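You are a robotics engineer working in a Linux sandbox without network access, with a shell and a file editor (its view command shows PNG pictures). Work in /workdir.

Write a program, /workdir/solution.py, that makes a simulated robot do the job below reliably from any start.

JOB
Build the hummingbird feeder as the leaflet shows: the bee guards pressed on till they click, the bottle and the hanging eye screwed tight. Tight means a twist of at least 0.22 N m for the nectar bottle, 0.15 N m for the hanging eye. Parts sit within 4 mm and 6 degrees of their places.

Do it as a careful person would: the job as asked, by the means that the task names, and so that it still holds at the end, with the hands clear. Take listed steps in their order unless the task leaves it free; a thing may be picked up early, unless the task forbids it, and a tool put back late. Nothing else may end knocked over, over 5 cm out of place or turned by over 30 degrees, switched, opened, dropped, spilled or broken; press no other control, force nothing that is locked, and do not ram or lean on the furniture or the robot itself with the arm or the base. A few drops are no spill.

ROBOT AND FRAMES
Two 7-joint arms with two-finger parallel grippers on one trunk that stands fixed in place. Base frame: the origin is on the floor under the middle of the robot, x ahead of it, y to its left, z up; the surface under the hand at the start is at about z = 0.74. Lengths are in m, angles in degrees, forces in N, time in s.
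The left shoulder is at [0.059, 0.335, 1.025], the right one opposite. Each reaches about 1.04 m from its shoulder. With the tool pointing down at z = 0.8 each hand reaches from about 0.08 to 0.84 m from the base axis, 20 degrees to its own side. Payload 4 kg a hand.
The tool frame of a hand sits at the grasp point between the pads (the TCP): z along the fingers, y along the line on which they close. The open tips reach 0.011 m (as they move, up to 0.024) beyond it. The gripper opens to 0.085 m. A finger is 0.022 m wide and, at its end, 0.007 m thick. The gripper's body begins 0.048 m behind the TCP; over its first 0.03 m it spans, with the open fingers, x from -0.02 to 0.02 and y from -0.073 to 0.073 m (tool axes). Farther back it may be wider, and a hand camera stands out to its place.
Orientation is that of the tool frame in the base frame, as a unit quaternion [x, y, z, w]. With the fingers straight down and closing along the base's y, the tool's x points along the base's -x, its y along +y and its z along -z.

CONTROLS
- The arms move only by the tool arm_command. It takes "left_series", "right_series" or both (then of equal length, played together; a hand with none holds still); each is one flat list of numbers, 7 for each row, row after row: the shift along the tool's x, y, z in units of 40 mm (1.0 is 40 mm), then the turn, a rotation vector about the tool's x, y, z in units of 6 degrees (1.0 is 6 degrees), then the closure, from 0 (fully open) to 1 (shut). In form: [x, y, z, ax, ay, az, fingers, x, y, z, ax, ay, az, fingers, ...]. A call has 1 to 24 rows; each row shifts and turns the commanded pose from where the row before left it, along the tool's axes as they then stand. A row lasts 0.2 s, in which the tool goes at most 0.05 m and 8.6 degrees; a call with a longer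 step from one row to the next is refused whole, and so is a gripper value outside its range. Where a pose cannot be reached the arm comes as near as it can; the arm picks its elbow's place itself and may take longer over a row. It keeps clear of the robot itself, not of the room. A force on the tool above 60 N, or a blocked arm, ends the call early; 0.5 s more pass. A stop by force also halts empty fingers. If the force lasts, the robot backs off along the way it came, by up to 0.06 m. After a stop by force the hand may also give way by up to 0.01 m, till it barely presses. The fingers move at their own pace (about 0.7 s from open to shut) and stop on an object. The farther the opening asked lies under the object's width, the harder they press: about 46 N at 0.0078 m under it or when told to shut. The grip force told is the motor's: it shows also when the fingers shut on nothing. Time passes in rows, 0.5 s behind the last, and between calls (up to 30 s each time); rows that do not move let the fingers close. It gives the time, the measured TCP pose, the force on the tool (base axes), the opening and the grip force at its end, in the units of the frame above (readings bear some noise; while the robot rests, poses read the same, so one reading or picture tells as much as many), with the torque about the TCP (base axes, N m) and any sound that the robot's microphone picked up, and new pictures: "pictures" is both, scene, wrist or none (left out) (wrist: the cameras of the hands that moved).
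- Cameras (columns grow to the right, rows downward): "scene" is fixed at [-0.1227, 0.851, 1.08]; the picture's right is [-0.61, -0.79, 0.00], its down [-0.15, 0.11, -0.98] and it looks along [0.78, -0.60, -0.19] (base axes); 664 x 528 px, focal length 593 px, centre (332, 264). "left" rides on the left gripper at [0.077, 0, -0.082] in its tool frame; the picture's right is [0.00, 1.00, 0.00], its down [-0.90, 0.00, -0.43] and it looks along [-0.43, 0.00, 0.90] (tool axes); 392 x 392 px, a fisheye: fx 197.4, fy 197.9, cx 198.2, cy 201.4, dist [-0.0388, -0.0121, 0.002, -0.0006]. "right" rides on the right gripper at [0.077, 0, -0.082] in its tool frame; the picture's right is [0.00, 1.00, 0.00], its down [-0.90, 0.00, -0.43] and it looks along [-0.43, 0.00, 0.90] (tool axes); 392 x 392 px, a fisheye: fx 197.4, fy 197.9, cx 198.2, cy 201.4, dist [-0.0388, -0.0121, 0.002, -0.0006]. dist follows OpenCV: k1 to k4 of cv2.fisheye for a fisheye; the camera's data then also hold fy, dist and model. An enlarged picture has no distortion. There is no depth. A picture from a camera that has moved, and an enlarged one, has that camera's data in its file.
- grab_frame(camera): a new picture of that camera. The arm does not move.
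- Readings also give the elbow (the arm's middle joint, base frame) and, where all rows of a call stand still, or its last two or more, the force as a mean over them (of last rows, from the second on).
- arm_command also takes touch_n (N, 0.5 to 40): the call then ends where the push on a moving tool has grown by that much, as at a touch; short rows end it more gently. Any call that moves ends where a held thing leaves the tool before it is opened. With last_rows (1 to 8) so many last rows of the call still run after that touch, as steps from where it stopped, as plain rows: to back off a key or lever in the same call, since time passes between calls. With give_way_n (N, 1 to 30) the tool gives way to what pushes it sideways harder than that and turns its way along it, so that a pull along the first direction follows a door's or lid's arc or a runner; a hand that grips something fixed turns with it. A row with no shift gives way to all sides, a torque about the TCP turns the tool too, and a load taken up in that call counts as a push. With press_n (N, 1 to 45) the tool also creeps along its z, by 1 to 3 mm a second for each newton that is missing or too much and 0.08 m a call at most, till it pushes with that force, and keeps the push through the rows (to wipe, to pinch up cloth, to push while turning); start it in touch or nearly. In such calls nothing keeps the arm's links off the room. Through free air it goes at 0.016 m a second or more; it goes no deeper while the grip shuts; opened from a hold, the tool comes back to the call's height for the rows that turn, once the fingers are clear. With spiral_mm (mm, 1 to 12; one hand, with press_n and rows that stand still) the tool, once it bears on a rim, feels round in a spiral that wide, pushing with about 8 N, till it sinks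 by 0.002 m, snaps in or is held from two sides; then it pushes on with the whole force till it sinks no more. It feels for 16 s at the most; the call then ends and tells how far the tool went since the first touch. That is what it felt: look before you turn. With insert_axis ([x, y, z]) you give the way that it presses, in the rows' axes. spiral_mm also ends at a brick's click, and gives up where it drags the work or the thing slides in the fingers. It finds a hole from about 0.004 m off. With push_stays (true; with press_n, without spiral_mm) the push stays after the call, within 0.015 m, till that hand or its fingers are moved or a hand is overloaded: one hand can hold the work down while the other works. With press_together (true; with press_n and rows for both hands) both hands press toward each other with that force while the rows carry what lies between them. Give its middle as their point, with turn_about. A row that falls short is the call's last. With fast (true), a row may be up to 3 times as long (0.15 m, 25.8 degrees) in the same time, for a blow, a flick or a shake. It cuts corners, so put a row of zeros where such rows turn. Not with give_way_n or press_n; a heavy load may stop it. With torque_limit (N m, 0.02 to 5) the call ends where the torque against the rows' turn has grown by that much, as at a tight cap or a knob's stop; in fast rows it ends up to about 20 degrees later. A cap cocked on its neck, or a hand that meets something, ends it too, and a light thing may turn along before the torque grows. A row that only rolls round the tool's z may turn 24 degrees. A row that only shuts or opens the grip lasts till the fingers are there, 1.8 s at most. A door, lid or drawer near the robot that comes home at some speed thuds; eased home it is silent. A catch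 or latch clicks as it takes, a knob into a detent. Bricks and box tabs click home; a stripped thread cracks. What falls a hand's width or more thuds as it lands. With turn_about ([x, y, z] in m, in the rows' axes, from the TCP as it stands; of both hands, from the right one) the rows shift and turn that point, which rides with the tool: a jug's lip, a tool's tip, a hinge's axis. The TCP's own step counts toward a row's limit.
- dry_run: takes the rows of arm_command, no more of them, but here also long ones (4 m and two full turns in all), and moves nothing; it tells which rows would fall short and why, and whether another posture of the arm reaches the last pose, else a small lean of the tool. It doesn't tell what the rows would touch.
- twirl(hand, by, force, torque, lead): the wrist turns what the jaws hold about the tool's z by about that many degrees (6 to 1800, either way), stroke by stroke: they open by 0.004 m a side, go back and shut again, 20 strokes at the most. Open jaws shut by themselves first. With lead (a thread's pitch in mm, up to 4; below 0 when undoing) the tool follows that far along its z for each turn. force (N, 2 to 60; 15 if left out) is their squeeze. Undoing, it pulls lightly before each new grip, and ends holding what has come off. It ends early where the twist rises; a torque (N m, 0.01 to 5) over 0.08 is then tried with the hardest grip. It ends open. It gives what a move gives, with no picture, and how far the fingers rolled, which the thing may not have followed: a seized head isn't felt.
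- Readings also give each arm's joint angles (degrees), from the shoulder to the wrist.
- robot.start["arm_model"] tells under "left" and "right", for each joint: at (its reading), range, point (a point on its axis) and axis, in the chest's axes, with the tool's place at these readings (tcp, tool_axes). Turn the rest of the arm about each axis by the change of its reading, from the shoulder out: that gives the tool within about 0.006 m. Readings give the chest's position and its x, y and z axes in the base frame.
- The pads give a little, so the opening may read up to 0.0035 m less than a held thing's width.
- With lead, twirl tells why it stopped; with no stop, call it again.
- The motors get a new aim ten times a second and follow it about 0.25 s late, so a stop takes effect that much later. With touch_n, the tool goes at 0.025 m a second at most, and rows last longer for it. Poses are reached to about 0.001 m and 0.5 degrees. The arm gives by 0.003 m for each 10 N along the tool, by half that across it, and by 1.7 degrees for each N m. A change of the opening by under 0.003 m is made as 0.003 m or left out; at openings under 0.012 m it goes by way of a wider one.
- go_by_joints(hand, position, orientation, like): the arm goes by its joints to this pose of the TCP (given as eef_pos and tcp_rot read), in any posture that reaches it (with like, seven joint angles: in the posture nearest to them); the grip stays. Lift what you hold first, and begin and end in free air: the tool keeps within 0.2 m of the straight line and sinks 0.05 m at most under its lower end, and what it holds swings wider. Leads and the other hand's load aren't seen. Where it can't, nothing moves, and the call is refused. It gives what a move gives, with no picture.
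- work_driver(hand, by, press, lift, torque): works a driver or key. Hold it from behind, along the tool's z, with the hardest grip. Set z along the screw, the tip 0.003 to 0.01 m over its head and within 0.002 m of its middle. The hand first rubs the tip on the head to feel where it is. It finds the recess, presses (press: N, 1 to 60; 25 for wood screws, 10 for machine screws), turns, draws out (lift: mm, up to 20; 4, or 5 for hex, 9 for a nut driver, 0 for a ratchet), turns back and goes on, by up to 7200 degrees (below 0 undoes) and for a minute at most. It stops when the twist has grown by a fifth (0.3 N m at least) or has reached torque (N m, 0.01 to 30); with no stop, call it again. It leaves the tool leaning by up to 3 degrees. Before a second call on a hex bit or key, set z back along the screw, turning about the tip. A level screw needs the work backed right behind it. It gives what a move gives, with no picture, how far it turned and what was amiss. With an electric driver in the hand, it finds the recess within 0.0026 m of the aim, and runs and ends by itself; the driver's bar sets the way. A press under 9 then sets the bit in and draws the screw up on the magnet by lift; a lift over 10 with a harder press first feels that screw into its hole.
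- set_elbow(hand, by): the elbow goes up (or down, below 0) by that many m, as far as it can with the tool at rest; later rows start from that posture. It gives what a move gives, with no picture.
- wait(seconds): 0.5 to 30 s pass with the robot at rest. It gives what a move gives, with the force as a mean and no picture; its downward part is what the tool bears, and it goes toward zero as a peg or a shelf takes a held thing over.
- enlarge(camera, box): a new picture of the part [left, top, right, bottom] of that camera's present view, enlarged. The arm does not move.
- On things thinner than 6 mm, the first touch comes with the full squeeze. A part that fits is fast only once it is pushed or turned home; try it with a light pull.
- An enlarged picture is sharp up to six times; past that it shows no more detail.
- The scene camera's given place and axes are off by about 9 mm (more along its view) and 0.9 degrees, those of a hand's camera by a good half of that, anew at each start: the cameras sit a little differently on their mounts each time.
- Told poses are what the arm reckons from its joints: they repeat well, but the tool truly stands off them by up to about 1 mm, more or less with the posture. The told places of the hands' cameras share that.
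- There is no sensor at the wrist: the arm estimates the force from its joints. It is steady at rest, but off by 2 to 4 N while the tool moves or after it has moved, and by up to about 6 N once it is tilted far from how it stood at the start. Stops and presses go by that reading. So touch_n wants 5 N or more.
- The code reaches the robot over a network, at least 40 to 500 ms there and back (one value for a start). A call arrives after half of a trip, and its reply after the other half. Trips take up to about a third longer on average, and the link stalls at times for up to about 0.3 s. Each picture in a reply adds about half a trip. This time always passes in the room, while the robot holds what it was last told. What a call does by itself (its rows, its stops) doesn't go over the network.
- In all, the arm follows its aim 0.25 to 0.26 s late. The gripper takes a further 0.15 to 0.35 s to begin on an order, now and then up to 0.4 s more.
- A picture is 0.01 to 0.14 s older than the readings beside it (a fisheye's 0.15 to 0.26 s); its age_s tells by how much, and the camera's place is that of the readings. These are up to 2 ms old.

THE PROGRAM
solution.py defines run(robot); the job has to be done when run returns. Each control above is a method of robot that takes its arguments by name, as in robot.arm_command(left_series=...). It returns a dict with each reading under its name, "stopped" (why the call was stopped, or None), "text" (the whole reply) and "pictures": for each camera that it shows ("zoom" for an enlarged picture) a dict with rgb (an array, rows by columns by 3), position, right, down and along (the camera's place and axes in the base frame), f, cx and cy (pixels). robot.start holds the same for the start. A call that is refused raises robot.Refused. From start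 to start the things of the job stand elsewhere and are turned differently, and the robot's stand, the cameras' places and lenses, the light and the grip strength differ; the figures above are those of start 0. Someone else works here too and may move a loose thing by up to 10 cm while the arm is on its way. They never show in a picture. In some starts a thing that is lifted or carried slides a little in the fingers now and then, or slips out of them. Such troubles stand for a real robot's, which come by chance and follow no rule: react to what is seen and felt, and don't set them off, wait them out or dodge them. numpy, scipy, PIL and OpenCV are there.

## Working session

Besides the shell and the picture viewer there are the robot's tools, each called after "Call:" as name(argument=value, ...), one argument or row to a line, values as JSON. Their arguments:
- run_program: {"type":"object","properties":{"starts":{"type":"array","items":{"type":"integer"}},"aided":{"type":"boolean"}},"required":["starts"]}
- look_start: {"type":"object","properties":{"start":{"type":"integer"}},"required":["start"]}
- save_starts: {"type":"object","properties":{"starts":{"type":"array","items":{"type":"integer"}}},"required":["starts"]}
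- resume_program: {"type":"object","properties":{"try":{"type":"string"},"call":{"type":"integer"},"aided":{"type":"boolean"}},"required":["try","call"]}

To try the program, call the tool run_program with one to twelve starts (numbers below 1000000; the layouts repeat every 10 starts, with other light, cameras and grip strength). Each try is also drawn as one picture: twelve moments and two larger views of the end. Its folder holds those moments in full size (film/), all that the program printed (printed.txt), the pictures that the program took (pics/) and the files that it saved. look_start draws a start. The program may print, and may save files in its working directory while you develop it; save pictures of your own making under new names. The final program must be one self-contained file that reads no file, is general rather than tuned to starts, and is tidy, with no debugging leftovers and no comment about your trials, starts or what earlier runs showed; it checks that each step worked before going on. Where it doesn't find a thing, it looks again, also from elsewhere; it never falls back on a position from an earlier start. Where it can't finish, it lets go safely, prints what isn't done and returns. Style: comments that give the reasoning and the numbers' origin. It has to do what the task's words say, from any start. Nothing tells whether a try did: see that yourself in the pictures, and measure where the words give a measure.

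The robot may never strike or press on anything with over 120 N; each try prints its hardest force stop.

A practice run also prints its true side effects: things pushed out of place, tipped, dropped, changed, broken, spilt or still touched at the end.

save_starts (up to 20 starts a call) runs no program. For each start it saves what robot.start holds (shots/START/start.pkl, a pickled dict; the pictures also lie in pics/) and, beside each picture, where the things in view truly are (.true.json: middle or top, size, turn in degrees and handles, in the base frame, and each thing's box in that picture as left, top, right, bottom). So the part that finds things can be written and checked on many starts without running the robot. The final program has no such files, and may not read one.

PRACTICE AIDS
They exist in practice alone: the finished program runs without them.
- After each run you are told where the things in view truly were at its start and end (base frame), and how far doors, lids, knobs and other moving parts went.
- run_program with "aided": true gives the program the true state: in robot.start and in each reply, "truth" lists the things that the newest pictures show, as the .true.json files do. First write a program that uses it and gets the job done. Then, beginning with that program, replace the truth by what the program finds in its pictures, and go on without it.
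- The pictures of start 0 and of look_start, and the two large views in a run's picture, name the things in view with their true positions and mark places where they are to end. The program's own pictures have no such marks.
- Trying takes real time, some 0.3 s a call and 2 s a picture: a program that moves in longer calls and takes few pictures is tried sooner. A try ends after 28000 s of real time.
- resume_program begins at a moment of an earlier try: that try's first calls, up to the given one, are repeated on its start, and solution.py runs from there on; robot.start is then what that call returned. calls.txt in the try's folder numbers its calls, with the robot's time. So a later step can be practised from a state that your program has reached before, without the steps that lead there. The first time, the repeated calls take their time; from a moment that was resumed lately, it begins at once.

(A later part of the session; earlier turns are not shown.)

```bash
cd /workdir; cat src/5_arm.py src/6_plan.py
```

```text
# -------------------------------------------------------------------- arms

class Link:
    """Passes calls to the robot and keeps its latest readings and the sounds heard."""

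    def __init__(self, robot):
        self.robot, self.readings, self.sounds = robot, robot.start, ''

    def call(self, control, **arguments):
        try:
            reply = getattr(self.robot, control)(**arguments)
        except self.robot.Refused as refusal:
            raise Trouble(f'{control} was refused: {refusal}') from None
        if 'clock' in reply:
            self.readings = reply
        self.sounds += ''.join(line for line in reply['text'].splitlines() if line.startswith('heard'))
        return reply


class Arm:
    """One arm with its hand and camera."""
    UPPER_ARM, FOREARM, HAND = 0.4208, 0.3144, 0.3095   # between the joints of robot.start['arm_model']
    FULL_OPENING = 0.0855

    def __init__(self, link, name):
        self.link, self.name = link, name
        self.side = 1 if name == 'left' else -1
        self.shoulder = np.array([0.059, 0.335 * self.side, 1.025])
        self.goal = self.pose        # rows are steps from the commanded pose, so it is reckoned along
        self.asked = self.FULL_OPENING
        self.load = self.hold = None   # the part in the fingers, and its pose in the tool's frame
        self.grasp = None              # how the fingers are set round a part, until they are clear of it again
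        self.mount, self.gains = np.zeros(6), np.ones(3)   # corrections of the camera's place and colours
        self.fisheye = View(link.readings['pictures'][name], self.pose, self.opening, self.mount)

    def read(self, name):
        return np.array(self.link.readings[f'{self.name}_{name}'], float)

    @property
    def pose(self):
        return Pose(self.read('eef_pos'), Rotation.from_quat(self.read('tcp_rot')).as_matrix())

    @property
    def opening(self):
        return float(self.read('opening'))

    @property
    def wrist(self):
        """The angle of the last joint."""
        return self.read('joint angles')[6]

    def holds(self, grip):
        """Whether the fingers press on something as wide as that grip."""
        return self.read('finger_force') > 4 and -grip.give < self.opening / MM - grip.width < 3

    def cloud(self):
        """Points on the hand and on its load, in the tool's frame."""
        points = hand_points(round(max(self.opening, self.asked) / MM))
        return np.vstack([points, self.hold(self.load.kind.shape.corners)]) if self.load else points

    def heading(self, point):
        return azimuth(point - self.shoulder)

    def posture(self, pose):
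        """With the elbow up: the wrist's place and its three joint angles, counted as on the left arm."""
        wrist = pose.p - self.HAND * pose.axis
        span = np.linalg.norm(wrist - self.shoulder)
        bend = np.arccos(min(1, max(-1, (self.FOREARM ** 2 + span ** 2 - self.UPPER_ARM ** 2)
                                    / (2 * self.FOREARM * span))))
        pitch = np.degrees(np.arccos((wrist[2] - self.shoulder[2]) / span) + bend)
        M = spin((0, -pitch, 0)) @ spin(-UP * self.heading(wrist)) @ pose.R * [-1, -1, 1]
        j6 = np.copysign(np.degrees(np.arccos(min(1, max(-1, M[2, 2])))), M[0, 2])
        # In a straight wrist only the sum of joints 5 and 7 counts.
        j5 = np.degrees(np.arctan(M[1, 2] / (M[0, 2] or 1e-9))) * min(1, abs(j6) / 20)
        twist = np.degrees(np.arctan2(M[1, 0] - M[0, 1], M[0, 0] + M[1, 1]))
        return wrist, j5, j6, nearest(twist - j5, 0)

    def strain(self, *poses):
        """0 if all poses are easy, 1 at the edge of what the arm can do, infinite beyond it."""
        ease = 1
        for pose in poses:
            wrist, j5, j6, j7 = self.posture(pose)
            span = np.linalg.norm(wrist - self.shoulder)
            # The arm is straight at 0.735 m, joints 6 and 7 end at 117 and 175, and the trunk has to be cleared.
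            ease = min(ease, (0.722 - span) / 0.08, (span - 0.3) / 0.06, (110 - abs(j6)) / 25,
                       (160 - max(abs(j7), abs(j5 + j7))) / 70,
                       (np.hypot(*wrist[:2]) - 0.29) / 0.06, (self.side * wrist[1] + 0.25) / 0.1)
            if ease < 0:
                return np.inf
        return 1 - ease

    def between(self, start, end):
        """Poses a row apart from start to end, rolling the way that the wrist can go."""
        ends = []
        for pose in (start, end):
            wrist, j5, _, j7 = self.posture(pose)
            lean = swing(-UP, pose.axis)
            roll = nearest(azimuth((spin(-lean) @ pose.R)[:, 0]), self.heading(wrist) - j5 - j7)
            ends.append(np.array([*pose.p, *lean[:2], roll]))
        change = ends[1] - ends[0]
        count = int(max(np.linalg.norm(change[:3]) / 0.042, np.linalg.norm(change[3:]) / 7.5)) + 1
        return [Pose(x[:3], spin((x[3], x[4], 0)) @ aim(x[5])) for x in np.linspace(*ends, count + 1)]

    def rows(self, poses, step=0.048, turn=8.4):
        """The rows, each a shift and a turn, that lead from the commanded pose through these."""
        rows = []
        for start, end in zip([self.goal, *poses], poses):
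            move = start.inverse() @ end
            vector = turn_of(move.R)
            count = int(max(np.linalg.norm(move.p) / step, np.linalg.norm(vector) / turn)) + 1
            rows += [np.append(spin(-vector * k / count) @ move.p, vector) / count for k in range(count)]
        return rows

    def series(self, rows):
        closure = 1 - self.asked / self.FULL_OPENING
        units = [0.04] * 3 + [6] * 3
        return {f'{self.name}_series': [round(float(x), 6) for row in rows for x in (*(row / units), closure)]}

    def reaches(self, poses):
        """Whether the arm, from its present posture, can follow these poses."""
        every = len(poses) // 22 + 1
        rows = self.rows(poses[::-every][::-1], 4, 360)
        return 'fall short' not in self.link.call('dry_run', **self.series(rows))['text']

    def play(self, rows, **options):
        """Plays the rows, and tells whether the touch asked for ended them."""
        for first in range(0, len(rows), 24):
            start, some = self.goal, rows[first:first + 24]
            reply = self.link.call('arm_command', **self.series(some), **options)
            for row in some:
                self.goal = self.goal @ Pose(row[:3], spin(row[3:]))
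            if reply['stopped'] and "on the row's line" in reply['stopped']:
                line = self.goal.p - start.p
                self.goal = Pose(start.p + line * (line @ (self.pose.p - start.p)) / (line @ line), self.goal.R)
                return True
            if reply['stopped'] or 'out of reach' in reply['text']:
                self.goal = self.pose
                raise Trouble(reply['stopped'] or f'the {self.name} hand fell short')
        return False

    def glide(self, *poses, step=0.048):
        """Moves through free air. The next move makes up for the error that friction leaves in this one."""
        self.play(self.rows(poses, step) + [np.zeros(6)])
        if not self.goal.near(self.pose, 0.008, 4):
            self.relax()
            raise Trouble(f'the {self.name} hand was held up')
        self.goal = self.pose

    def feel(self, end, slack, step=0.0049):
        """Goes to the pose until it touches something, and tells whether it came within the slack of it.

        The force estimate is off by up to 4 N on the move, so a touch that comes too early is tried twice.
        """
        line = end.p - self.goal.p
        for _ in range(2):
            self.play(self.rows([end], step), touch_n=6)
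            if (end.p - self.pose.p) @ line < slack * np.linalg.norm(line):
                return True
        return False

    def push(self, shift):
        """Shifts the commanded pose; against something firm the arm gives, by about 1 mm for 1.4 N."""
        self.play(self.rows([self.goal + shift]))

    def relax(self):
        """Takes all force off the tool, so that it does not jump when the fingers open."""
        self.play(self.rows([self.pose]))

    def roll(self, by, advance, rate=23):
        """Turns about the tool's z, by so much a row at the most, and advances along it meanwhile."""
        count = int(abs(by) / rate) + 1
        self.play([np.array([0, 0, advance, 0, 0, by]) / count] * count)

    def grip(self, opening):
        self.asked = opening
        self.play([np.zeros(6)])

    def jump(self, pose):
        """Goes to the pose by the joints, into the posture with the elbow up."""
        wrist, j5, j6, j7 = self.posture(pose)
        like = [-self.side * self.heading(wrist), 30, 0, 90, self.side * j5, j6, self.side * j7]
        reply = self.link.call('go_by_joints', hand=self.name, position=pose.p.tolist(), like=[float(x) for x in like],
                               orientation=Rotation.from_matrix(pose.R).as_quat().tolist())
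        self.goal = self.pose if reply['stopped'] else pose
        if reply['stopped']:
            raise Trouble(reply['stopped'])

    def viewpoint(self, point, side, tilt, distance):
        """The tool's pose from which the camera looks straight at the point."""
        R = aim(side, tilt)
        return Pose(point - R @ (np.array([0.077, 0, -0.082]) + distance * np.array([-0.43, 0, 0.9])), R)

    def picture(self, box=None):
        """A new view from this hand: the whole fisheye picture, or that box of it enlarged."""
        if box is None:
            picture = self.link.call('grab_frame', camera=self.name)['pictures'][self.name]
        else:
            picture = self.link.call('enlarge', camera=self.name, box=[int(x) for x in box])['pictures']['zoom']
        return View(picture, self.pose, self.opening, self.mount, self.gains)

    def look(self, point, radius):
        """A view of that ball, enlarged if it lies within 50 degrees of the lens's axis."""
        self.fisheye.mount(self.mount)
        point = (self.fisheye.tool @ self.pose.inverse())(point)
        pixel, half = self.fisheye.project(point), max(radius * self.fisheye.scale(point), 28)
        if np.linalg.norm(pixel - self.fisheye.middle) + 1.2 * half > 170:
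            return self.picture()
        return self.picture(np.rint([*(pixel - half), *(pixel + half)]))


# ---------------------------------------------------------------- planning

HOVER = 0.06   # from this far over a grasp, the camera sees the part between the open fingers
FAR_TILTS = (32, 45, 55)   # leaning out so far, a hand reaches the back of the table


@dataclass
class Grasp:
    arm: Arm
    part: Part
    grip: Grip
    tool: Pose
    cost: float
    style: tuple = ()    # grasps of one style differ only by a turn about the part's axis
    goal: Pose = None    # where the part goes from there ...
    seat: Pose = None    # ... and, if that is on the feeder, the same in the base's frame

    @cached_property
    def hold(self):
        return self.tool.inverse() @ self.part.pose

    @property
    def tilt(self):
        return round(float(np.degrees(np.arctan2(self.tool.R[2, 0], -self.tool.R[2, 2]))))


def pads_at(contact, side, tilt, depth, width):
    """The tool's pose that centres the pads on the contact point, with their lowest corner so far under it."""
    R, slope, sign = aim(side, tilt), np.tan(np.radians(max(abs(tilt), 0.01))), np.copysign(1, tilt)
    # At the height of the contact a pad, 22 mm wide, reaches this far behind and ahead of its corner.
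    behind = depth * slope
    ahead = min(depth / slope, 0.022 * np.hypot(1, slope) - behind)
    corner = contact - UP * depth - level(side) * sign * (ahead - behind) / 2
    return Pose(corner + R @ [0.011 * sign, 0, -fingertip(width)], R)


def reach(tilt):
    """How far from its shoulder a hand works at ease on the table: 0.66 m, and more as its fingers tilt outward."""
    return 0.66 + Arm.HAND * np.sin(np.radians(tilt))


def withdrawn(tool, kind):
    """Where the fingers are clear of that kind of part: straight up, or back along themselves if they lie flat."""
    return tool + (UP * 0.04 if tool.lean > 140 else -tool.axis * (0.035 + kind.shape.radius / 2))


class Planner:
    """Chooses grasps, places and ways that the arms can reach and that keep clear of everything."""

    def __init__(self, room, fitter, helper):
        self.room, self.fitter, self.helper = room, fitter, helper   # the fitter is the arm that mounts the parts
        self.random, self.doubt = np.random.default_rng(0), 0
        self.detour = 0.4   # the cost of any grasp but the one that the hand hovers over

    def whim(self):
        """A random cost that grows with each failure, so that the next try goes about it differently."""
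        return min(0.3 * self.doubt, 1.2) * self.random.random()

    def crowding(self, *parts):
        """A function that tells the cost of how near the hand comes to things other than these parts."""
        tiers = [(cost, self.room.relief(margin, self.room.others(*parts)))
                 for margin, cost in ((0.012, 0), (0.005, 0.25), (0.0025, 1))]

        def cost(opening, *tools):
            points = np.vstack([tool(hand_points(opening)) for tool in tools])
            return next((cost for cost, relief in tiers if self.room.headroom(relief, points) > 0), np.inf)
        return cost

    def route(self, arm, end):
        """Poses that lead straight up, in an arch over everything on the way, and straight down to the end."""
        poses, cloud = arm.between(arm.goal, end), arm.cloud()
        # The margin exceeds half the step between the poses. The floor clears a lying bottle that was not seen.
        relief = np.maximum(self.room.relief(0.028, self.room.others(arm.load)), TABLE + 0.046)
        heights = np.array([pose.p[2] + max(0, 0.014 - self.room.headroom(relief, pose(cloud))) for pose in poses])
        for _ in range(len(poses) ** 2):
            heights[1:-1] = np.maximum(heights[1:-1], (heights[:-2] + heights[2:]) / 2)
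        poses = [Pose(pose.p * FLAT + UP * height, pose.R) for pose, height in zip(poses, heights)]
        return poses + [end] * int(heights[-1] > end.p[2] + MM)

    def raised(self, arm, pose):
        """The pose, raised as far as needed to keep the hand well clear."""
        relief = self.room.relief(0.03, self.room.others(arm.load))
        return pose + UP * max(0, 0.02 - self.room.headroom(relief, pose(arm.cloud())))

    def vantage(self, arm, point, distance):
        """An easy pose from which to look down on the point."""
        poses = [self.raised(arm, arm.viewpoint(point, arm.heading(point) + side, tilt, distance))
                 for side in (0, -40, 40) for tilt in (25, 5, 45)]
        return min(poses, key=lambda pose: arm.strain(pose) + self.whim())

    def grasps(self, arm, part, more_tilts):
        pose, floor = part.pose, part.floor
        if pose.lean < 20:
            grip = part.kind.carry if more_tilts and part.kind.carry else part.kind.upright
            grips, sides, tilts = [grip], pose.yaw + grip.first + np.arange(0, 360, grip.step), grip.tilts + more_tilts
        else:
            # The fingers close across the axis and lean so that they end up leaning as much the other way.
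            grips, tilts = part.kind.lying, (45, 57, 35, 20, 0, -15, -30)
            sides = azimuth(pose.axis) + np.arange(0, 360, 180 if pose.lean < 170 else 30)
        for grip, (k, side), (rank, tilt) in product(grips, enumerate(sides), enumerate(tilts)):
            # A ring is taken by its left and right wall in turn, which keeps the perch's spokes out of the way.
            contact = pose(UP * grip.at * MM) - (-1) ** k * grip.aside * MM * level(side - 90)
            square = pads_at(contact, side, tilt, min(grip.depth * MM, contact[2] - floor - 0.4 * MM), grip.width * MM)
            for bank in grip.banks:
                tool = square.turned(level(side) * bank, contact)
                elsewhere = not arm.goal.near(tool + UP * HOVER, 0.02, 10)
                cost = (0.15 * rank + grips.index(grip) + abs(bank) / 5 + arm.strain(tool, tool + UP * (HOVER + 0.01))
                        + elsewhere * (self.detour + self.whim()))
                if cost < np.inf:
                    yield Grasp(arm, part, grip, tool, cost, (tilt, bank, k % 2, grip))

    def choose(self, arms, parts, onward, more_tilts=()):
        """The best grasp of one of these parts, counting the cost of the best goal that onward() gives for it."""
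        options = [grasp for arm in arms for part in parts for grasp in self.grasps(arm, part, more_tilts)]
        crowding = {part: self.crowding(part) for part in parts}
        own = {part: self.room.relief(0.003, [part]) for part in parts}
        best, ahead = None, {}
        for grasp in sorted(options, key=lambda grasp: grasp.cost):
            if best and grasp.cost > best.cost:
                break
            points = hand_points(grasp.grip.wide)
            if self.room.headroom(own[grasp.part], grasp.tool(points[points[:, 2] < -0.047])) < 0:
                continue
            grasp.cost += crowding[grasp.part](grasp.grip.wide, grasp.tool)
            style = (grasp.arm, grasp.style)
            if grasp.cost < np.inf and style not in ahead:
                ahead[style] = onward(grasp, crowding[grasp.part], best.cost - grasp.cost if best else np.inf)
            grasp.cost += ahead.get(style, 0)
            if grasp.cost < (best.cost if best else np.inf):
                best = grasp
        return best if best and onward(best, crowding[best.part]) < np.inf else None

    def next_move(self, parts):
        """Takes one of the parts to the feeder, or else to where that can be done."""
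        upright = [part for part in parts if part.pose.lean < 20]
        ranked = sorted(parts, key=lambda part: apart(part.middle, self.fitter.shoulder) + 0.3 * self.whim())
        return self.choose([self.fitter], upright, self.onto_feeder) or self.relocation(ranked)

    def relocation(self, parts):
        """Takes the first of the parts that either hand can take to a free place."""
        grasps = (self.choose([self.fitter, self.helper], [part], self.onto_table, FAR_TILTS) for part in parts)
        return next(filter(None, grasps), None)

    def blockers(self, parts):
        """The loose parts that hem these in or, if they can be taken, that fill the space between the hands."""
        free = self.choose([self.fitter, self.helper], parts, lambda *_: 0, FAR_TILTS)
        places = np.array([[0.6, 0, 0]] if free else [part.middle for part in parts])
        gaps = {other: np.linalg.norm((other.points[:, None] - places) * FLAT, axis=-1).min()
                for other in self.room.loose() if other not in parts}
        return sorted((other for other in gaps if gaps[other] < 0.1), key=lambda other: gaps[other] + 0.05 * self.whim())

    def in_place(self, parts):
        return self.choose([self.fitter], parts, lambda *_: 0)

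    def berth(self, distance=0.64):
        """Where the feeder stands once it is drawn to within that distance of the fitter's shoulder."""
        place = self.room.one(BASE_KIND).pose.p
        return place - level(self.fitter.heading(place)) * max(0, apart(place, self.fitter.shoulder) - distance)

    def off_berth(self, points):
        """How far the points lie outside the ring, where the feeder stands or is to stand."""
        places = np.linspace(self.room.one(BASE_KIND).pose.p, self.berth(), 4)
        return np.linalg.norm((points[:, None] - places) * FLAT, axis=-1).min(axis=1) - RING_RADIUS

    def in_berth(self, part):
        # The bottle can be taken from one direction only, and then wants room for a finger.
        return part.floor < TABLE + 0.005 and self.off_berth(part.points).min() < (0.03 if part.kind is BOTTLE_KIND else 0.01)

    def free_seats(self, kind):
        """The places on the base that still want a part of that kind."""
        places = [POST_CIRCLE * level(72 * k) for k in range(5)] if kind.count == 5 else [np.zeros(3)]
        return [Pose(place + UP * kind.fitting.seat * MM) for place in places
                if all(apart(place, part.seat.p) > 0.02 for part in self.room.mounted(kind))]

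    def onto_feeder(self, grasp, crowding, limit=np.inf):
        """Gives the grasp its best seat, and tells the cost of that if it is under the limit."""
        arm, kind, base = grasp.arm, grasp.part.kind, self.room.one(BASE_KIND).pose
        fitting, best = kind.fitting, limit
        low, high = (UP * (height - fitting.seat) * MM for height in (fitting.entered - 4, fitting.clear + 10))
        for place in self.free_seats(kind):
            # Spokes go in line with the posts, and a petal points outward; the other parts may face any way.
            for turn in range(0, 360, 72 if kind.shape.period == 72 else 15):
                seat = Pose(place.p, spin(UP * turn))
                tool = base @ seat @ grasp.hold.inverse()
                cost = arm.strain(tool + low, tool + high) + self.whim()
                if cost < best:
                    cost += crowding(fitting.release, tool + low)
                if cost < best:
                    best, grasp.seat, grasp.goal = cost, seat, base @ seat
        return best if best < limit else np.inf

    def spots(self, arm, part):
        """The best free places on the table for that part, each with its cost."""
        room, radius = self.room, np.linalg.norm(part.kind.shape.corners * FLAT, axis=1).max()
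        places = room.grid(12).reshape(-1, 3)
        gap, edge = (cv2.distanceTransform(np.uint8(mask), cv2.DIST_L2, 5)[room.cells(places)] * room.CELL - radius
                     for mask in (room.relief(0, room.others(part)) < TABLE + MM, room.top))
        from_fitter, from_helper, from_part = (np.linalg.norm((places - point) * FLAT, axis=1)
                                               for point in (self.fitter.shoulder, self.helper.shoulder, part.middle))
        good = ((gap > 0.015) & (edge > 0.04) & (self.off_berth(places) > radius + 0.04)
                & (from_part > 0.05 * (part.pose.lean < 20))
                & (from_fitter < reach(part.kind.upright.tilts[0] if part.pose.lean < 20 else 40)))
        tall = part.kind.shape.middle[2]   # a tall part is in the hand's way farther off, and rolls far if it falls
        cost = (np.abs(from_fitter - 0.56) / 0.25 + from_part / 0.6
                + (ramp(-gap, -0.06 - tall, -0.015) + ramp(-edge, -0.11 - tall, -0.04)) * (1 + 25 * tall))
        if arm is self.fitter:   # the little space that both hands reach is kept free for handing parts over
            cost += 0.5 * (from_helper < 0.7) + np.maximum(from_fitter - 0.62, 0) / 0.1
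        else:
            cost += np.maximum(from_helper - 0.62, 0) / 0.1
        spots = []
        for entry in sorted(zip(cost[good], places[good]), key=lambda entry: entry[0]):
            if len(spots) < 24 and all(apart(entry[1], place) > 0.045 for _, place in spots):
                spots.append(entry)
        return spots

    def righting(self, grip, pose, crowding):
        """The cost of standing a part up that lies at that pose. The helper would have to do it on the spot."""
        side, tilt = azimuth(-pose.axis), 45 if pose.lean < 95 else 57
        before = pads_at(pose(UP * grip.at * MM), side, tilt, grip.depth * MM, grip.width * MM)
        after = Pose(pose.p * FLAT + UP * TABLE, spin(swing(pose.axis, UP)) @ pose.R) @ pose.inverse() @ before
        for extra, arm, tools in ((0, self.fitter, [before]), (1, self.helper, [before, after])):
            cost = arm.strain(before + UP * HOVER, *tools)
            if cost < np.inf:
                return extra + cost + crowding(grip.wide, *tools)
        return np.inf

    def onto_table(self, grasp, crowding, limit=np.inf):
        """Gives the grasp a goal on the table from which the fitter can go on, and tells the cost of that."""
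        arm, part, best = grasp.arm, grasp.part, limit
        shape, axis = part.kind.shape, part.pose.axis
        lean = np.degrees(np.arctan2(-axis @ level(grasp.tool.yaw), axis[2]))
        lean = np.copysign(180, grasp.tilt) if abs(lean) > 170 else lean
        # A part on its head is righted in two goes. One that cannot be righted is laid so that it can be.
        ways = [(0, lean if abs(lean) < 110 else np.copysign(100, lean))] + [(4, 0)] * int(20 < abs(lean) < 170)
        stances = [(cost, shape.lying_as(aim(side, grasp.tilt - turn) @ grasp.hold.R, np.zeros(3), TABLE))
                   for cost, turn in ways for side in range(0, 360, 20)]
        stances = [(cost, goal, goal @ grasp.hold.inverse()) for cost, goal in stances]
        stances = [entry for entry in stances if entry[2](hand_points(grasp.grip.wide))[:, 2].min() > TABLE]
        near = self.room.relief(0.01, self.room.others(part))
        for (place_cost, place), (way_cost, goal, tool) in product(self.spots(arm, part), stances):
            goal, tool, cost = goal + place * FLAT, tool + place * FLAT, place_cost + way_cost + self.whim()
            if goal.lean < 20 and apart(place, self.fitter.shoulder) > reach(part.kind.upright.tilts[0]):
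                continue
            if cost < best:
                cost += arm.strain(tool, tool + UP * HOVER, withdrawn(tool, part.kind))
            if cost < best and goal.lean > 20:
                cost += self.righting(part.kind.lying[0], goal, crowding)
            if cost < best:
                cost += crowding(grasp.grip.wide, tool, withdrawn(tool, part.kind))
            if cost < best and self.room.headroom(near, goal(shape.corners)) > -MM:
                best, grasp.seat, grasp.goal = cost, None, goal
        return best if best < limit else np.inf

    def anchor(self, arm, kind):
        """The best grasp of a mounted part of that kind by which to hold the whole feeder."""
        grip, centre, options = kind.anchor, self.room.one(BASE_KIND).pose.p, []
        for part in self.room.mounted(kind):
            contact, crowding = part.pose(UP * grip.at * MM), self.crowding(part)
            sides = [azimuth(centre - contact)] if kind.count > 1 else arm.heading(centre) + np.arange(-60, 61, 12)
            for side, (rank, tilt) in product(sides, enumerate(grip.tilts)):
                tool = pads_at(contact, side, tilt, grip.depth * MM, grip.width * MM)
                tools = (tool, withdrawn(tool, kind))
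                cost = (0.5 * rank + abs(nearest(side - arm.heading(centre), 0)) / 90 + arm.strain(*tools)
                        + crowding(grip.wide, *tools) + self.whim())
                options.append(Grasp(arm, part, grip, tool, cost))
        best = min(options, key=lambda grasp: grasp.cost)
        return best if best.cost < np.inf else None
```

```bash
cd /workdir; sed -n 1,330p src/7_job.py
```

```text
# ---------------------------------------------------------------- handling

class Hands:
    """Finding, taking and putting down. The left hand mounts; the right one fetches from afar and holds."""
    # Four enlargements that together cover the table in front of a hand, in fisheye pixels.
    TILES = [(79, 116, 208, 253), (93, 43, 207, 134), (188, 116, 318, 253), (190, 43, 304, 134)]

    def __init__(self, robot):
        self.link, self.room = Link(robot), Room()
        self.left, self.right = Arm(self.link, 'left'), Arm(self.link, 'right')
        self.plan = Planner(self.room, self.left, self.right)

    @property
    def base(self):
        return self.room.one(BASE_KIND)

    def go(self, arm, end):
        if arm.goal.near(end, 0.015, 12):
            if not arm.goal.near(end, 0.0025, 2):
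                arm.glide(end)
            return
        way = self.plan.route(arm, end)
        if not arm.reaches(way):
            # A stop in free air, with the elbow up and the wrist unwound, opens most ways.
            hub = Pose(np.array([0.46, 0.33 * arm.side, 1.05]), aim(0, 10))
            ways = [self.plan.route(arm, hub)] + [[arm.goal + UP * rise] for rise in (0.25, 0.15, 0.08)]
            way = next(filter(arm.reaches, ways), None)
            if way:
                arm.glide(*way)
                arm.jump(hub)
            way = self.plan.route(arm, end)
            if not arm.reaches(way):
                raise Trouble(f'the {arm.name} hand finds no way')
        arm.glide(*way)

    def park(self, arm):
        rest = Pose(np.array([0.4, 0.56 * arm.side, 1.0]), aim(20 * arm.side))
        if not arm.goal.near(rest, 0.03, 12):
            self.go(arm, rest)

    def travel(self, arm, end):
        """Goes there once the other hand, unless it holds something, is out of the way."""
        other = self.right if arm is self.left else self.left
        if other.grasp is None:
            self.park(other)
        self.go(arm, end)

    def scan(self, arm):
        return [arm.picture(box) for box in self.TILES] + [arm.picture()]

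    def take_in(self, views):
        for view in views:
            self.room.chart(view)
        for view in sorted(views, key=lambda view: view.lens is not None):   # the sharp ones first
            self.room.notice(view)

    def survey(self):
        """Maps the table and corrects the places of both hand cameras."""
        self.room.forget()
        self.left.jump(lookout(0.5, 0.42))
        self.right.jump(lookout(0.5, -0.2))
        views = {}
        for arm in (self.left, self.right):
            arm.gains = arm.gains * arm.picture().balance()
            views[arm] = self.scan(arm)
        self.take_in(views[self.left] + views[self.right])
        self.calibrate(self.right)
        self.travel(self.left, lookout(0.5, 0.14))
        views[self.left] += self.scan(self.left)
        self.take_in(views[self.left][-5:])
        self.calibrate(self.left)
        self.room.forget()
        for arm, seen in views.items():
            for view in seen:
                view.mount(arm.mount)
        self.take_in(views[self.left] + views[self.right])
        self.find(BASE_KIND)
        self.base.seat = Pose(np.zeros(3))

    def calibrate(self, arm):
        """Sees one flat part from near and far and from opposite sides; only the true mount makes them agree."""
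        marks = [part for part in self.room.loose(FLOWER_KIND) + self.room.loose(GASKET_KIND) if part.pose.lean < 20]
        marks.sort(key=lambda part: abs(apart(part.middle, arm.shoulder) - 0.5) + 0.08 * (part.kind is GASKET_KIND))
        for mark in marks:
            shape, heading = mark.kind.shape, arm.heading(mark.middle)
            poses = [self.plan.raised(arm, arm.viewpoint(mark.middle + aside * level(heading), heading + side, 0, far))
                     for side, far, aside in ((-90, 0.27, 0.05), (-90, 0.15, 0), (90, 0.15, 0), (90, 0.27, -0.07))]
            if arm.strain(*poses) == np.inf:
                continue
            views = [arm.look(mark.middle, 0.06)]
            for pose in poses:
                self.go(arm, pose)
                views.append(arm.look(mark.middle, 0.04))
            # An error along the camera's axis makes the mark look higher or lower than it is.
            turns, spread = range(0, 72, 12) if shape.period else (0,), [0.02, 0.02, 0.015, 0, 0, 15]
            fits = [fit(view, shape, mark.pose, 0.022, turns, spread) for view in views]
            fits, mount = [found for found in fits if found.support > 0.45], arm.mount
            if len(fits) < 4:
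                self.room.notice(arm.picture())
                continue
            # The views have to agree on which petal is which, so all take their turn from the clearest one.
            clearest = max(fits, key=lambda found: found.support).pose
            fits = [fit(found.edges.view, shape, Pose(found.pose.p, clearest.R), 0.003, spread=spread) for found in fits]
            fits = [found for found in fits if found.edges]
            pose = Pose(clearest.p * FLAT + UP * mark.floor, clearest.R)
            for _ in range(3):
                mount, pose, miss = calibrate([found.edges for found in fits], pose, mount)
                fits = [fit(found.edges.view, shape, pose, 0.003) for found in fits]
                fits = [found for found in fits if found.support > 0.4]
                if len(fits) < 4:
                    break
            if len(fits) >= 4 and miss < 1.5:
                arm.mount = mount
                return
        raise Trouble(f'the {arm.name} camera could not be checked')

    def find(self, kind):
        """The loose parts of that kind. If none is known, both hands look over the table from ever new places."""
        for x, y in product((0.52, 0.63), (0.14, 0.45, -0.15, -0.4)):
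            if self.room.loose(kind):
                break
            arm = self.left if y > 0 else self.right
            self.travel(arm, lookout(x, y + 0.08 * self.plan.whim()))
            self.take_in(self.scan(arm))
        parts = self.room.loose(kind)
        if not parts:
            raise Trouble(f'no {kind.name} is to be seen')
        return [part for part in parts if part.floor > TABLE + 0.005] or parts   # first what lies on the feeder

    def overlook(self, point):
        """Looks at that place and round it from higher up."""
        arm = self.left if apart(point, self.left.shoulder) < apart(point, self.right.shoulder) + 0.2 else self.right
        self.travel(arm, self.plan.vantage(arm, point, 0.3))
        if apart(point, self.base.pose.p) < 0.2:
            self.track(arm)
        self.room.notice(arm.look(point, 0.14))
        self.room.notice(arm.picture())

    def locate(self, arm, reach=0.012):
        """Finds the feeder in a new picture, by its ring once that is on, and tells whether it did."""
        guide = (self.room.mounted(RING_KIND) or [self.base])[0]
        view = arm.look(guide.middle, guide.kind.shape.radius + reach)
        if arm.load:
            view.hide(arm.load.kind.shape, arm.pose @ arm.hold)
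        for part in self.room.mounted(BOTTLE_KIND, MOAT_KIND):
            view.hidden |= view.paint(part.kind.shape.pieces, part.pose, 2)
        found = fit(view, guide.kind.shape, guide.pose, reach, range(-36, 36, 6))
        if found.support < 0.45 or found.seen < 40:
            return False
        self.room.move_base(found.pose @ guide.seat.inverse())
        return True

    def track(self, arm):
        """Finds the feeder from where the hand is, or else from higher up and as far off as it may have been moved."""
        if not self.locate(arm):
            self.go(arm, self.plan.vantage(arm, self.base.middle, 0.3))
            self.locate(arm, 0.11)
            if not self.locate(arm, 0.02):
                raise Trouble('the feeder is not where it was')

    def confirm(self, arm, part):
        """Measures the part from close by, and notes whatever else has changed round it."""
        kind = part.kind
        if part.floor > TABLE + 0.005:
            self.track(arm)
        self.room.notice(arm.picture())
        if part in self.room.parts:
            view = arm.look(part.middle, kind.shape.radius + 0.015)
            if part.seat is not None:
                found = fit(view, kind.face(part.pose), part.pose, 0.004, range(-90, 90, 15))
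            else:
                # A long part that lies half under the hand could be taken the wrong way round afresh.
                known = fit(view, kind.shape, part.pose, 0.01) if kind.leans[0] and part.pose.lean > 20 else Fit(None)
                found = identify(view, kind, view.project(part.middle), part.floor, 0.012, known)
            if found.support > 0.3:
                part.pose, part.sharpness = found.pose, view.scale(part.middle)
                return
            if part.seat is None:
                self.room.parts.remove(part)
        raise Trouble(f'the {kind.name} is not where it was seen')

    def take(self, parts, decide):
        """Takes one of the parts as decide() plans it, before and after a close look. Gives the grasp, or None."""
        grasp = decide(parts)
        for look in range(4):
            if grasp is None:
                return None
            self.plan.detour = 0.4 * 3 ** look   # so that it does not waver between two grasps that are about as good
            arm, part, planned = grasp.arm, grasp.part, grasp.tool
            arm.asked = grasp.grip.wide * MM
            self.travel(arm, planned + UP * HOVER)
            self.confirm(arm, part)
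            grasp = decide([part])
            if grasp and grasp.arm is arm and grasp.tool.near(planned, 0.012, 12):
                self.close(grasp, grasp.tool + UP * HOVER)
                arm.load, arm.hold = part, arm.pose.inverse() @ part.pose
                arm.hold.p[1] = grasp.hold.p[1]   # the fingers centre it
                return grasp
        raise Trouble(f'the {part.kind.name} looks different each time')

    def close(self, grasp, start):
        """Feels its way from the start to the grasp and shuts the fingers."""
        arm, name = grasp.arm, grasp.part.kind.name
        arm.asked = grasp.grip.wide * MM
        self.travel(arm, start)
        if abs(arm.opening - arm.asked) > 0.004:
            arm.grip(arm.asked)
        arm.grasp = grasp
        if not arm.feel(grasp.tool, 0.003):
            raise Trouble(f'the fingers met something on their way to the {name}')
        arm.grip(grasp.grip.tight * MM)
        if not arm.holds(grasp.grip):
            raise Trouble(f'the fingers missed the {name}')

    def let_go(self, arm):
        """Opens the fingers and draws them back."""
        grip, part = arm.grasp.grip, arm.grasp.part
        on_feeder = part.seat is not None and grip is part.kind.upright
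        arm.relax()
        arm.load = None
        arm.grip((part.kind.fitting.release if on_feeder else grip.wide) * MM)
        arm.grasp = None
        arm.glide(withdrawn(arm.goal, part.kind))

    def set_down(self, grasp):
        arm, part = grasp.arm, grasp.part
        tool = grasp.goal @ arm.hold.inverse()
        self.travel(arm, tool + UP * 0.015)
        arm.feel(tool + -UP * 0.004, 0.007, 0.004)
        lean = min(part.kind.leans, key=lambda lean: abs(lean - grasp.goal.lean))
        yaw = azimuth(grasp.goal.axis) if lean else grasp.goal.yaw
        part.pose, part.sharpness = part.kind.shape.resting(grasp.goal(part.kind.shape.middle), TABLE, lean, yaw), 0
        self.let_go(arm)

    def free(self, arm):
        """Gets the hand empty and clear, whatever it was doing. A loose part goes back on the table."""
        part = arm.load
        if part and part.seat is None:
            if not arm.holds(arm.grasp.grip):
                self.room.parts.remove(part)   # it fell, and has to be found anew
                arm.load = None
            else:
                part.pose = arm.pose @ arm.hold
                grasp = Grasp(arm, part, arm.grasp.grip, arm.pose, 0)
                if self.plan.onto_table(grasp, self.plan.crowding(part)) < np.inf:
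                    return self.set_down(grasp)
                arm.feel(arm.goal + -UP * (part.floor - TABLE + 0.005), np.inf)
                part.pose = arm.pose @ arm.hold
        if arm.grasp:
            self.let_go(arm)

    def recover(self):
        """Frees both hands and looks at the place where the step went wrong."""
        busy = min((self.left, self.right), key=lambda arm: (arm.grasp is None, arm.pose.p[2]))
        place = busy.pose.p * FLAT + UP * TABLE
        for arm in (self.right, self.left):
            for _ in range(4):
                with suppress(Trouble):
                    self.free(arm)
                    break
        if self.left.grasp is None and self.right.grasp is None and self.room.mounted(BASE_KIND):
            with suppress(Trouble):
                self.overlook(place)


def lookout(x, y):
    return Pose(np.array([x, y, 1.04]), aim(0, 25))


# --------------------------------------------------------------------- job

@dataclass(frozen=True)
class Thread:
    pitch: float
    angle: float     # from the first touch to the seat
    steps: tuple     # degrees between two torque readings, while it is far from tight and when it is nearly so
    anchor: Kind     # the part by which the other hand holds the feeder


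# Held by a guard the feeder gives some 70 degrees for each N m; held by the bottle it is far stiffer.
THREADS = {BOTTLE_KIND: Thread(0.003, 720, (5, 2), GUARD_KIND), EYE_KIND: Thread(0.001, 1440, (1.5, 0.5), BOTTLE_KIND)}
# 0.22 and 0.15 N m are asked. Friction in the joints puts an arm's reading off by up to 0.2 N m.
TWIST = 0.42


class Job(Hands):
    PATIENCE = 9   # failures in a row before it gives up
    # For a part that stands on the rim, in mm; the narrowest holes take their post from 0.7 mm off.
    NUDGES = [(0, 0), (-1, 0), (1, 0), (0, 1), (0, -1), (0, 0)]

    def build(self):
        """Works through the leaflet, and gives the kinds of part that are not done."""
        steps = {BASE_KIND: self.begin, RING_KIND: self.fit_ring, GASKET_KIND: self.fit_gasket,
                 FLOWER_KIND: self.fit_flower, GUARD_KIND: self.fit_guard, BOTTLE_KIND: self.fit_bottle,
                 MOAT_KIND: self.fit_moat, EYE_KIND: self.fit_eye}
        most = 0
        while True:
            undone = [kind for kind in steps if self.room.wants(kind)]
            if not undone or self.plan.doubt >= self.PATIENCE or self.left.grasp or self.right.grasp:
                return undone
            try:
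                steps[undone[0]]()
            except Trouble as trouble:
                print(f'{undone[0].name}: {trouble}')
                self.plan.doubt += 1
                self.recover()
            # Once all parts of a kind are on, any other of that kind was a mistaken sighting.
            self.room.parts = [part for part in self.room.parts if part.seat is not None or self.room.wants(part.kind)]
            done = sum(part.done for part in self.room.parts)
            if done > most:
                most, self.plan.doubt = done, 0

    def begin(self):
        self.survey()
        self.base.done = True

    def relocate(self, parts):
        """Moves one of these parts to a free place on the table."""
        grasp = self.take(parts, self.plan.relocation)
        if grasp is None:
            raise Trouble('a part that is in the way cannot be moved')
        self.set_down(grasp)

    def fetch(self, kind):
        """Gets a part of that kind into the left hand, upright and fit for a seat, and gives the grasp."""
        for _ in range(6):
            parts = self.find(kind)
            grasp = self.take(parts, self.plan.next_move)
            if grasp is None:
                self.relocate(self.plan.blockers(parts))
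```

```bash
cd /workdir; sed -n 330,660p src/7_job.py
```

```text
                self.relocate(self.plan.blockers(parts))
            elif grasp.seat is None:
                self.set_down(grasp)
            else:
                return grasp
        raise Trouble('it cannot be brought to the feeder')

    def make_room(self):
        """Clears the table where the feeder stands and where it is to stand, as far out as its ring."""
        for _ in range(8):
            parts = [part for part in self.room.loose() if part.kind is not RING_KIND and self.plan.in_berth(part)]
            if not parts:
                return
            self.relocate(parts)

    def draw_near(self, limit):
        """Slides the feeder to within that distance of the left shoulder, where the upright hand reaches over it."""
        arm = self.left
        if apart(self.base.pose.p, arm.shoulder) < limit:
            return
        self.make_room()
        self.travel(arm, self.plan.vantage(arm, self.base.middle, 0.22))
        self.track(arm)
        self.hold_feeder(arm, BOTTLE_KIND if self.room.mounted(BOTTLE_KIND) else BASE_KIND)
        shift = self.plan.berth(limit - 0.008) - self.base.pose.p
        arm.glide(arm.goal + shift, step=0.008)
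        self.room.move_base(self.base.pose + shift)
        self.let_go(arm)
        self.track(arm)

    def hold_feeder(self, arm, kind):
        grasp = self.plan.anchor(arm, kind)
        if grasp is None:
            raise Trouble(f'the {arm.name} hand cannot get hold of the feeder')
        self.close(grasp, withdrawn(grasp.tool, kind))

    def line_up(self, grasp):
        """Holds the part just short of its seat, measures both from that one place and gives the seat's pose."""
        arm, kind = grasp.arm, grasp.part.kind
        fitting = kind.fitting
        for _ in range(3):
            goal = self.base.pose @ grasp.seat
            tool = goal @ arm.hold.inverse() + UP * (fitting.clear - fitting.seat) * MM
            start = tool + -level(tool.yaw) * fitting.short * MM
            self.travel(arm, start)
            self.track(arm)
            if (self.base.pose @ grasp.seat).near(goal, 0.008, 8):
                break
            self.plan.onto_feeder(grasp, self.plan.crowding(grasp.part))
        else:
            raise Trouble('the feeder does not stay in its place')
        if not arm.goal.near(start, 0.01, 10):
            self.go(arm, start)
        held, guess = arm.pose @ arm.hold, Pose(self.base.pose(grasp.seat.p * FLAT), self.base.pose.R)
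        shape = kind.face(held)
        view = arm.look(held(shape.middle), shape.radius + 0.008)
        # The wide ring may droop in the fingers; the other parts keep the height and lean at which they were taken.
        spread = [0.005, 0.005, 0.003, 3, 3, 3] if kind is RING_KIND else None
        found = fit(view, shape, held, 0.003 if kind is EYE_KIND else 0.006, spread=spread)
        if found.support < 0.35 or not arm.holds(grasp.grip):
            raise Trouble('it has slid in the fingers')
        arm.hold = arm.pose.inverse() @ found.pose
        view = arm.look(guess(fitting.spigot.middle), 0.06 if kind is RING_KIND else 0.025)
        view.hide(kind.shape, found.pose)
        spigot = fit(view, fitting.spigot, guess, 0.005 if fitting.spigot in (NECK, STUD) else 0.0035)
        pose = spigot.pose if spigot.support > 0.35 else guess
        return pose @ Pose(grasp.seat.p * UP, grasp.seat.R)

    def insert(self, arm, goal, fitting):
        """Lowers the part onto that seat, and tells whether it went on."""
        def at(height):
            return goal.p * FLAT + UP * (TABLE + height * MM)

        arm.glide(*(Pose(at(height), goal.R) @ arm.hold.inverse() for height in (fitting.clear, fitting.top + 5)),
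                  step=0.02)
        # A joint that reverses sticks for a moment and throws the hand off by up to 1 mm, so it is set right on the way.
        for height in (fitting.top + 3, fitting.top + 1.5):
            arm.glide(arm.goal + (at(height) - arm.pose(arm.hold.p)))
        end = arm.goal + -UP * (arm.pose(arm.hold.p) - at(fitting.entered - 10))[2]
        return arm.feel(end, 0.01, fitting.pace * MM)

    def put_on(self, kind):
        """Fetches a part and sets it on its seat. The left hand still holds it."""
        grasp = self.fetch(kind)
        arm, part = grasp.arm, grasp.part
        for nudge in self.NUDGES:
            goal = self.line_up(grasp) + aim(arm.goal.yaw) @ [*nudge, 0] * MM
            self.link.sounds = ''
            if self.insert(arm, goal, kind.fitting):
                part.seat, part.pose = grasp.seat, self.base.pose @ grasp.seat
                return part
            arm.glide(arm.goal + UP * 0.01)
        raise Trouble('it does not go on')

    def check(self, part):
        """Looks whether the part sits in its place. If not, it counts as loose again, unless it is screwed on."""
        arm, shape = self.left, part.kind.face(part.pose)
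        self.track(arm)
        view = arm.look(part.pose(shape.middle), shape.radius + 0.012)
        found = fit(view, shape, part.pose, 0.005, shape.turns)
        seen = found.support > 0.3
        part.done = seen and found.pose.near(part.pose, 0.004, 180 if part.wound else 4)
        if not part.done:
            if not part.wound:
                part.pose, part.seat, part.sharpness = found.pose if seen else part.pose, None, 0
            raise Trouble('it does not sit right')

    def press(self, arm, limit):
        """Pushes down, giving way sideways, until something clicks or the push reaches the limit in N."""
        for depth in [0.01] + [0.004] * 12:
            force = arm.read('wrist_force')
            if 'snap' in self.link.sounds or force[2] > limit:
                break
            arm.push(force * FLAT * 0.3 * MM * (force[2] > 10) - UP * depth)
        arm.relax()
        return 'snap' in self.link.sounds

    def touch_down(self, point, opening):
        """Brings the left fingertips, that far apart, down on what lies at the point; tells the height they stop at."""
        arm = self.left
        tools = [pads_at(point + UP * 0.003, arm.heading(point), tilt, 0.003, opening) for tilt in (0, 10, 20, 30)]
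        tool = next((tool for tool in tools if arm.strain(tool, tool + UP * 0.04) < 0.8), tools[-1])
        arm.asked = opening
        self.travel(arm, tool + UP * 0.025)
        arm.grip(opening)
        arm.feel(tool + -UP * 0.004, 0.007)
        return arm.pose.p[2] - tool.p[2]

    def fit_ring(self):
        ring = self.room.one(RING_KIND)
        if ring is None or ring.seat is None:
            self.make_room()
            ring = self.put_on(RING_KIND)
            self.let_go(self.left)
        # From now on the ring shows where the feeder is, so its place on the base is measured with care.
        self.travel(self.left, self.plan.vantage(self.left, self.base.middle, 0.22))
        self.track(self.left)
        view = self.left.look(self.base.middle, RING_RADIUS + 0.005)
        rim, posts = fit(view, RING, ring.pose, 0.004), fit(view, POSTS, self.base.pose, 0.004, range(-36, 36, 3))
        if min(rim.support, posts.support) < 0.35:
            raise Trouble('the ring and the posts are not seen clearly')
        self.base.pose, ring.pose, ring.seat = posts.pose, rim.pose, posts.pose.inverse() @ rim.pose
        if abs(nearest(ring.seat.yaw, 0, 72)) > 3.5:
            ring.seat = None
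            raise Trouble('its spokes are not in line with the posts')
        ring.done = True

    def fit_gasket(self):
        if not self.room.mounted(GASKET_KIND):
            self.draw_near(0.65)
            self.put_on(GASKET_KIND)
            self.let_go(self.left)
        # It was let go at the top of the neck and may have caught on the thread; fingers astride the neck push it home.
        gasket = self.room.one(GASKET_KIND)
        self.track(self.left)
        if self.touch_down(gasket.pose(UP * 0.006), 0.033) > 0.003:
            self.press(self.left, 15)
        self.left.glide(self.left.goal + UP * 0.05)
        self.check(gasket)

    def fit_flower(self):
        flower = next((part for part in self.room.mounted(FLOWER_KIND) if not part.done), None)
        if flower is None:
            flower = self.put_on(FLOWER_KIND)
            self.let_go(self.left)
        self.check(flower)

    def fit_guard(self):
        arm = self.left
        guard = next((part for part in self.room.mounted(GUARD_KIND) if not part.done), None)
        if guard is None:
            guard = self.put_on(GUARD_KIND)
            guard.done = self.press(arm, 44)   # more would slide it through the fingers
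            self.let_go(arm)
        if not guard.done:
            self.travel(arm, self.plan.vantage(arm, guard.middle, 0.18))
            self.check(guard)
            guard.done, self.link.sounds = False, ''
            self.touch_down(guard.pose(UP * 0.016), 0)
            guard.done = self.press(arm, 50)   # the arm stops itself at 60 N
            arm.glide(arm.goal + UP * 0.03)
        if not guard.done:
            raise Trouble('it does not click')

    def fit_bottle(self):
        self.screw_on(BOTTLE_KIND)

    def fit_moat(self):
        if self.room.mounted(EYE_KIND):
            return self.centre_moat()
        if not self.room.mounted(MOAT_KIND):
            self.put_on(MOAT_KIND)
            self.let_go(self.left)
        self.check(self.room.one(MOAT_KIND))

    def fit_eye(self):
        eye = self.screw_on(EYE_KIND)
        # 4 mm are allowed, and the measure is good to about 1 mm.
        if apart(*self.axes()) > min(3 + 0.3 * self.plan.doubt, 4) * MM:
            self.room.one(MOAT_KIND).done = eye.done = False
            self.retake(eye)
            self.hold_feeder(self.right, BOTTLE_KIND)
            self.wind(eye, -min(120, self.left.wrist + 160), 6)
            raise Trouble('the moat has wandered off its axis')

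    def axes(self):
        """Where the axes of the eye and of the moat under it are, measured in one picture."""
        arm, eye, moat = self.left, self.room.one(EYE_KIND), self.room.one(MOAT_KIND)
        view = arm.look(moat.pose(UP * 0.02), 0.045)
        pose = fit(view, CROWN, eye.pose, 0.005, CROWN.turns).pose
        view.hide(EYE, pose)
        found = fit(view, MOAT, Pose(pose.p * FLAT + moat.pose.p * UP), 0.007)
        if found.support < 0.3:
            raise Trouble('the moat is not seen clearly')
        return pose.p, found.pose.p

    def centre_moat(self):
        """Pushes the moat back under the slackened eye, by shutting the fingers round it on the eye's axis."""
        arm, moat, grip = self.left, self.room.one(MOAT_KIND), MOAT_KIND.upright
        self.travel(arm, self.plan.vantage(arm, moat.middle, 0.16))
        self.track(arm)
        axis, middle = self.axes()
        side = nearest(azimuth(middle - axis) + 90, arm.heading(axis), 180)
        tool = pads_at(axis * FLAT + moat.pose(UP * grip.at * MM) * UP, side, 0, grip.depth * MM, grip.width * MM)
        self.close(Grasp(arm, moat, grip, tool, 0), tool + UP * HOVER)
        self.let_go(arm)
        arm.glide(tool + UP * HOVER)   # past the top of the eye
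        moat.done = True   # it is measured again once the eye is tight

    def screw_on(self, kind):
        """Screws a part on and makes it tight."""
        if self.room.mounted(kind):
            self.retake(self.room.one(kind))
        else:
            self.draw_near(0.666)
            self.put_on(kind)
        part = self.left.load
        self.run_down(part)
        self.hold_feeder(self.right, THREADS[kind].anchor)
        self.tighten(part)
        self.let_go(self.left)
        self.let_go(self.right)
        self.check(part)
        return part

    def retake(self, part):
        self.draw_near(0.645)   # the hand has to get higher over it than when it brought it
        if not self.take([part], self.plan.in_place):
            raise Trouble('it cannot be taken hold of again')

    def wind(self, part, by, rate=23):
        """Turns the part on by that angle, following its thread."""
        self.left.roll(by, THREADS[part.kind].pitch * by / 360, rate)
        part.wound += by

    def regrip(self, part):
        """Takes a new hold half a turn back, as high as the part now stands, and bears on it with a few N."""
        arm, thread, fitting = self.left, THREADS[part.kind], part.kind.fitting
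        foot = TABLE + fitting.seat * MM + thread.pitch * max(0, thread.angle - part.wound) / 360
        held = arm.pose @ arm.hold
        arm.grip(fitting.release * MM)
        arm.roll(-180, arm.goal(arm.grasp.hold.p)[2] - foot)
        arm.grip(0)
        if not arm.holds(arm.grasp.grip):
            raise Trouble('the fingers missed it')
        arm.hold = arm.pose.inverse() @ Pose(held.p * FLAT + UP * foot, held.R)
        arm.push(-UP * 0.003)

    def run_down(self, part):
        """Screws the part on with one hand until it seats, which shows by the light feeder turning along."""
        arm, thread = self.left, THREADS[part.kind]
        arm.push(-UP * 0.003)
        while part.wound < thread.angle - 61:
            if arm.wrist > 70:
                self.regrip(part)
            self.wind(part, min(thread.angle - 60 - part.wound, 100 - arm.wrist))
        # The rest goes slowly: a jerk would turn the loose ring and flowers on the base.
        self.locate(arm)
        for _ in range(18):
            if arm.wrist > 80:
                self.regrip(part)
            before = self.base.pose.yaw
            self.wind(part, 30, 6)
            if self.locate(arm) and nearest(self.base.pose.yaw - before, 0, 72) < -8:
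                if arm.wrist > 50:
                    self.regrip(part)
                    self.locate(arm)
                return
        raise Trouble('its thread does not take')

    def tighten(self, part):
        """Turns on in small steps, against the right hand, until both arms feel the twist."""
        arm, holder, (coarse, fine) = self.left, self.right, THREADS[part.kind].steps
        lever = apart(holder.grasp.part.pose.p, self.base.pose.p)

        def borne():
            return -holder.read('torque')[2] - np.cross(holder.pose.p - arm.pose.p, holder.read('wrist_force'))[2]

        zero, rest, limit = borne(), arm.read('wrist_force'), part.wound + 150
        turning, holding = [0] * 4, [0] * 4   # single readings scatter by 0.1 N m, so four are averaged
        while np.mean(turning[-4:]) < TWIST * (1 if np.mean(holding[-4:]) > 0.7 * TWIST else 1.5):
            if part.wound > limit:
                raise Trouble('it does not get tight')
            if arm.wrist > 140:
                self.regrip(part)
            self.wind(part, fine if np.mean(turning[-2:]) > 0.6 * TWIST else coarse)
            turning.append(arm.read('torque')[2])
            # Held by one guard, the feeder also pushes the turning hand aside, with the twist over that lever.
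            holding.append(max(borne() - zero, lever * apart(arm.read('wrist_force'), rest)))
        # The arms are wound up like springs, and would throw the feeder about if they let go now.
        for _ in range(4):
            self.wind(part, -coarse)
            if arm.read('torque')[2] < 0.15:
                break


def run(robot):
    job = Job(robot)
    undone = job.build()
    for arm in (job.right, job.left):
        with suppress(Trouble):
            job.park(arm)
    print('Not done: ' + ', '.join(kind.name for kind in undone) if undone else 'The feeder is built.')
```

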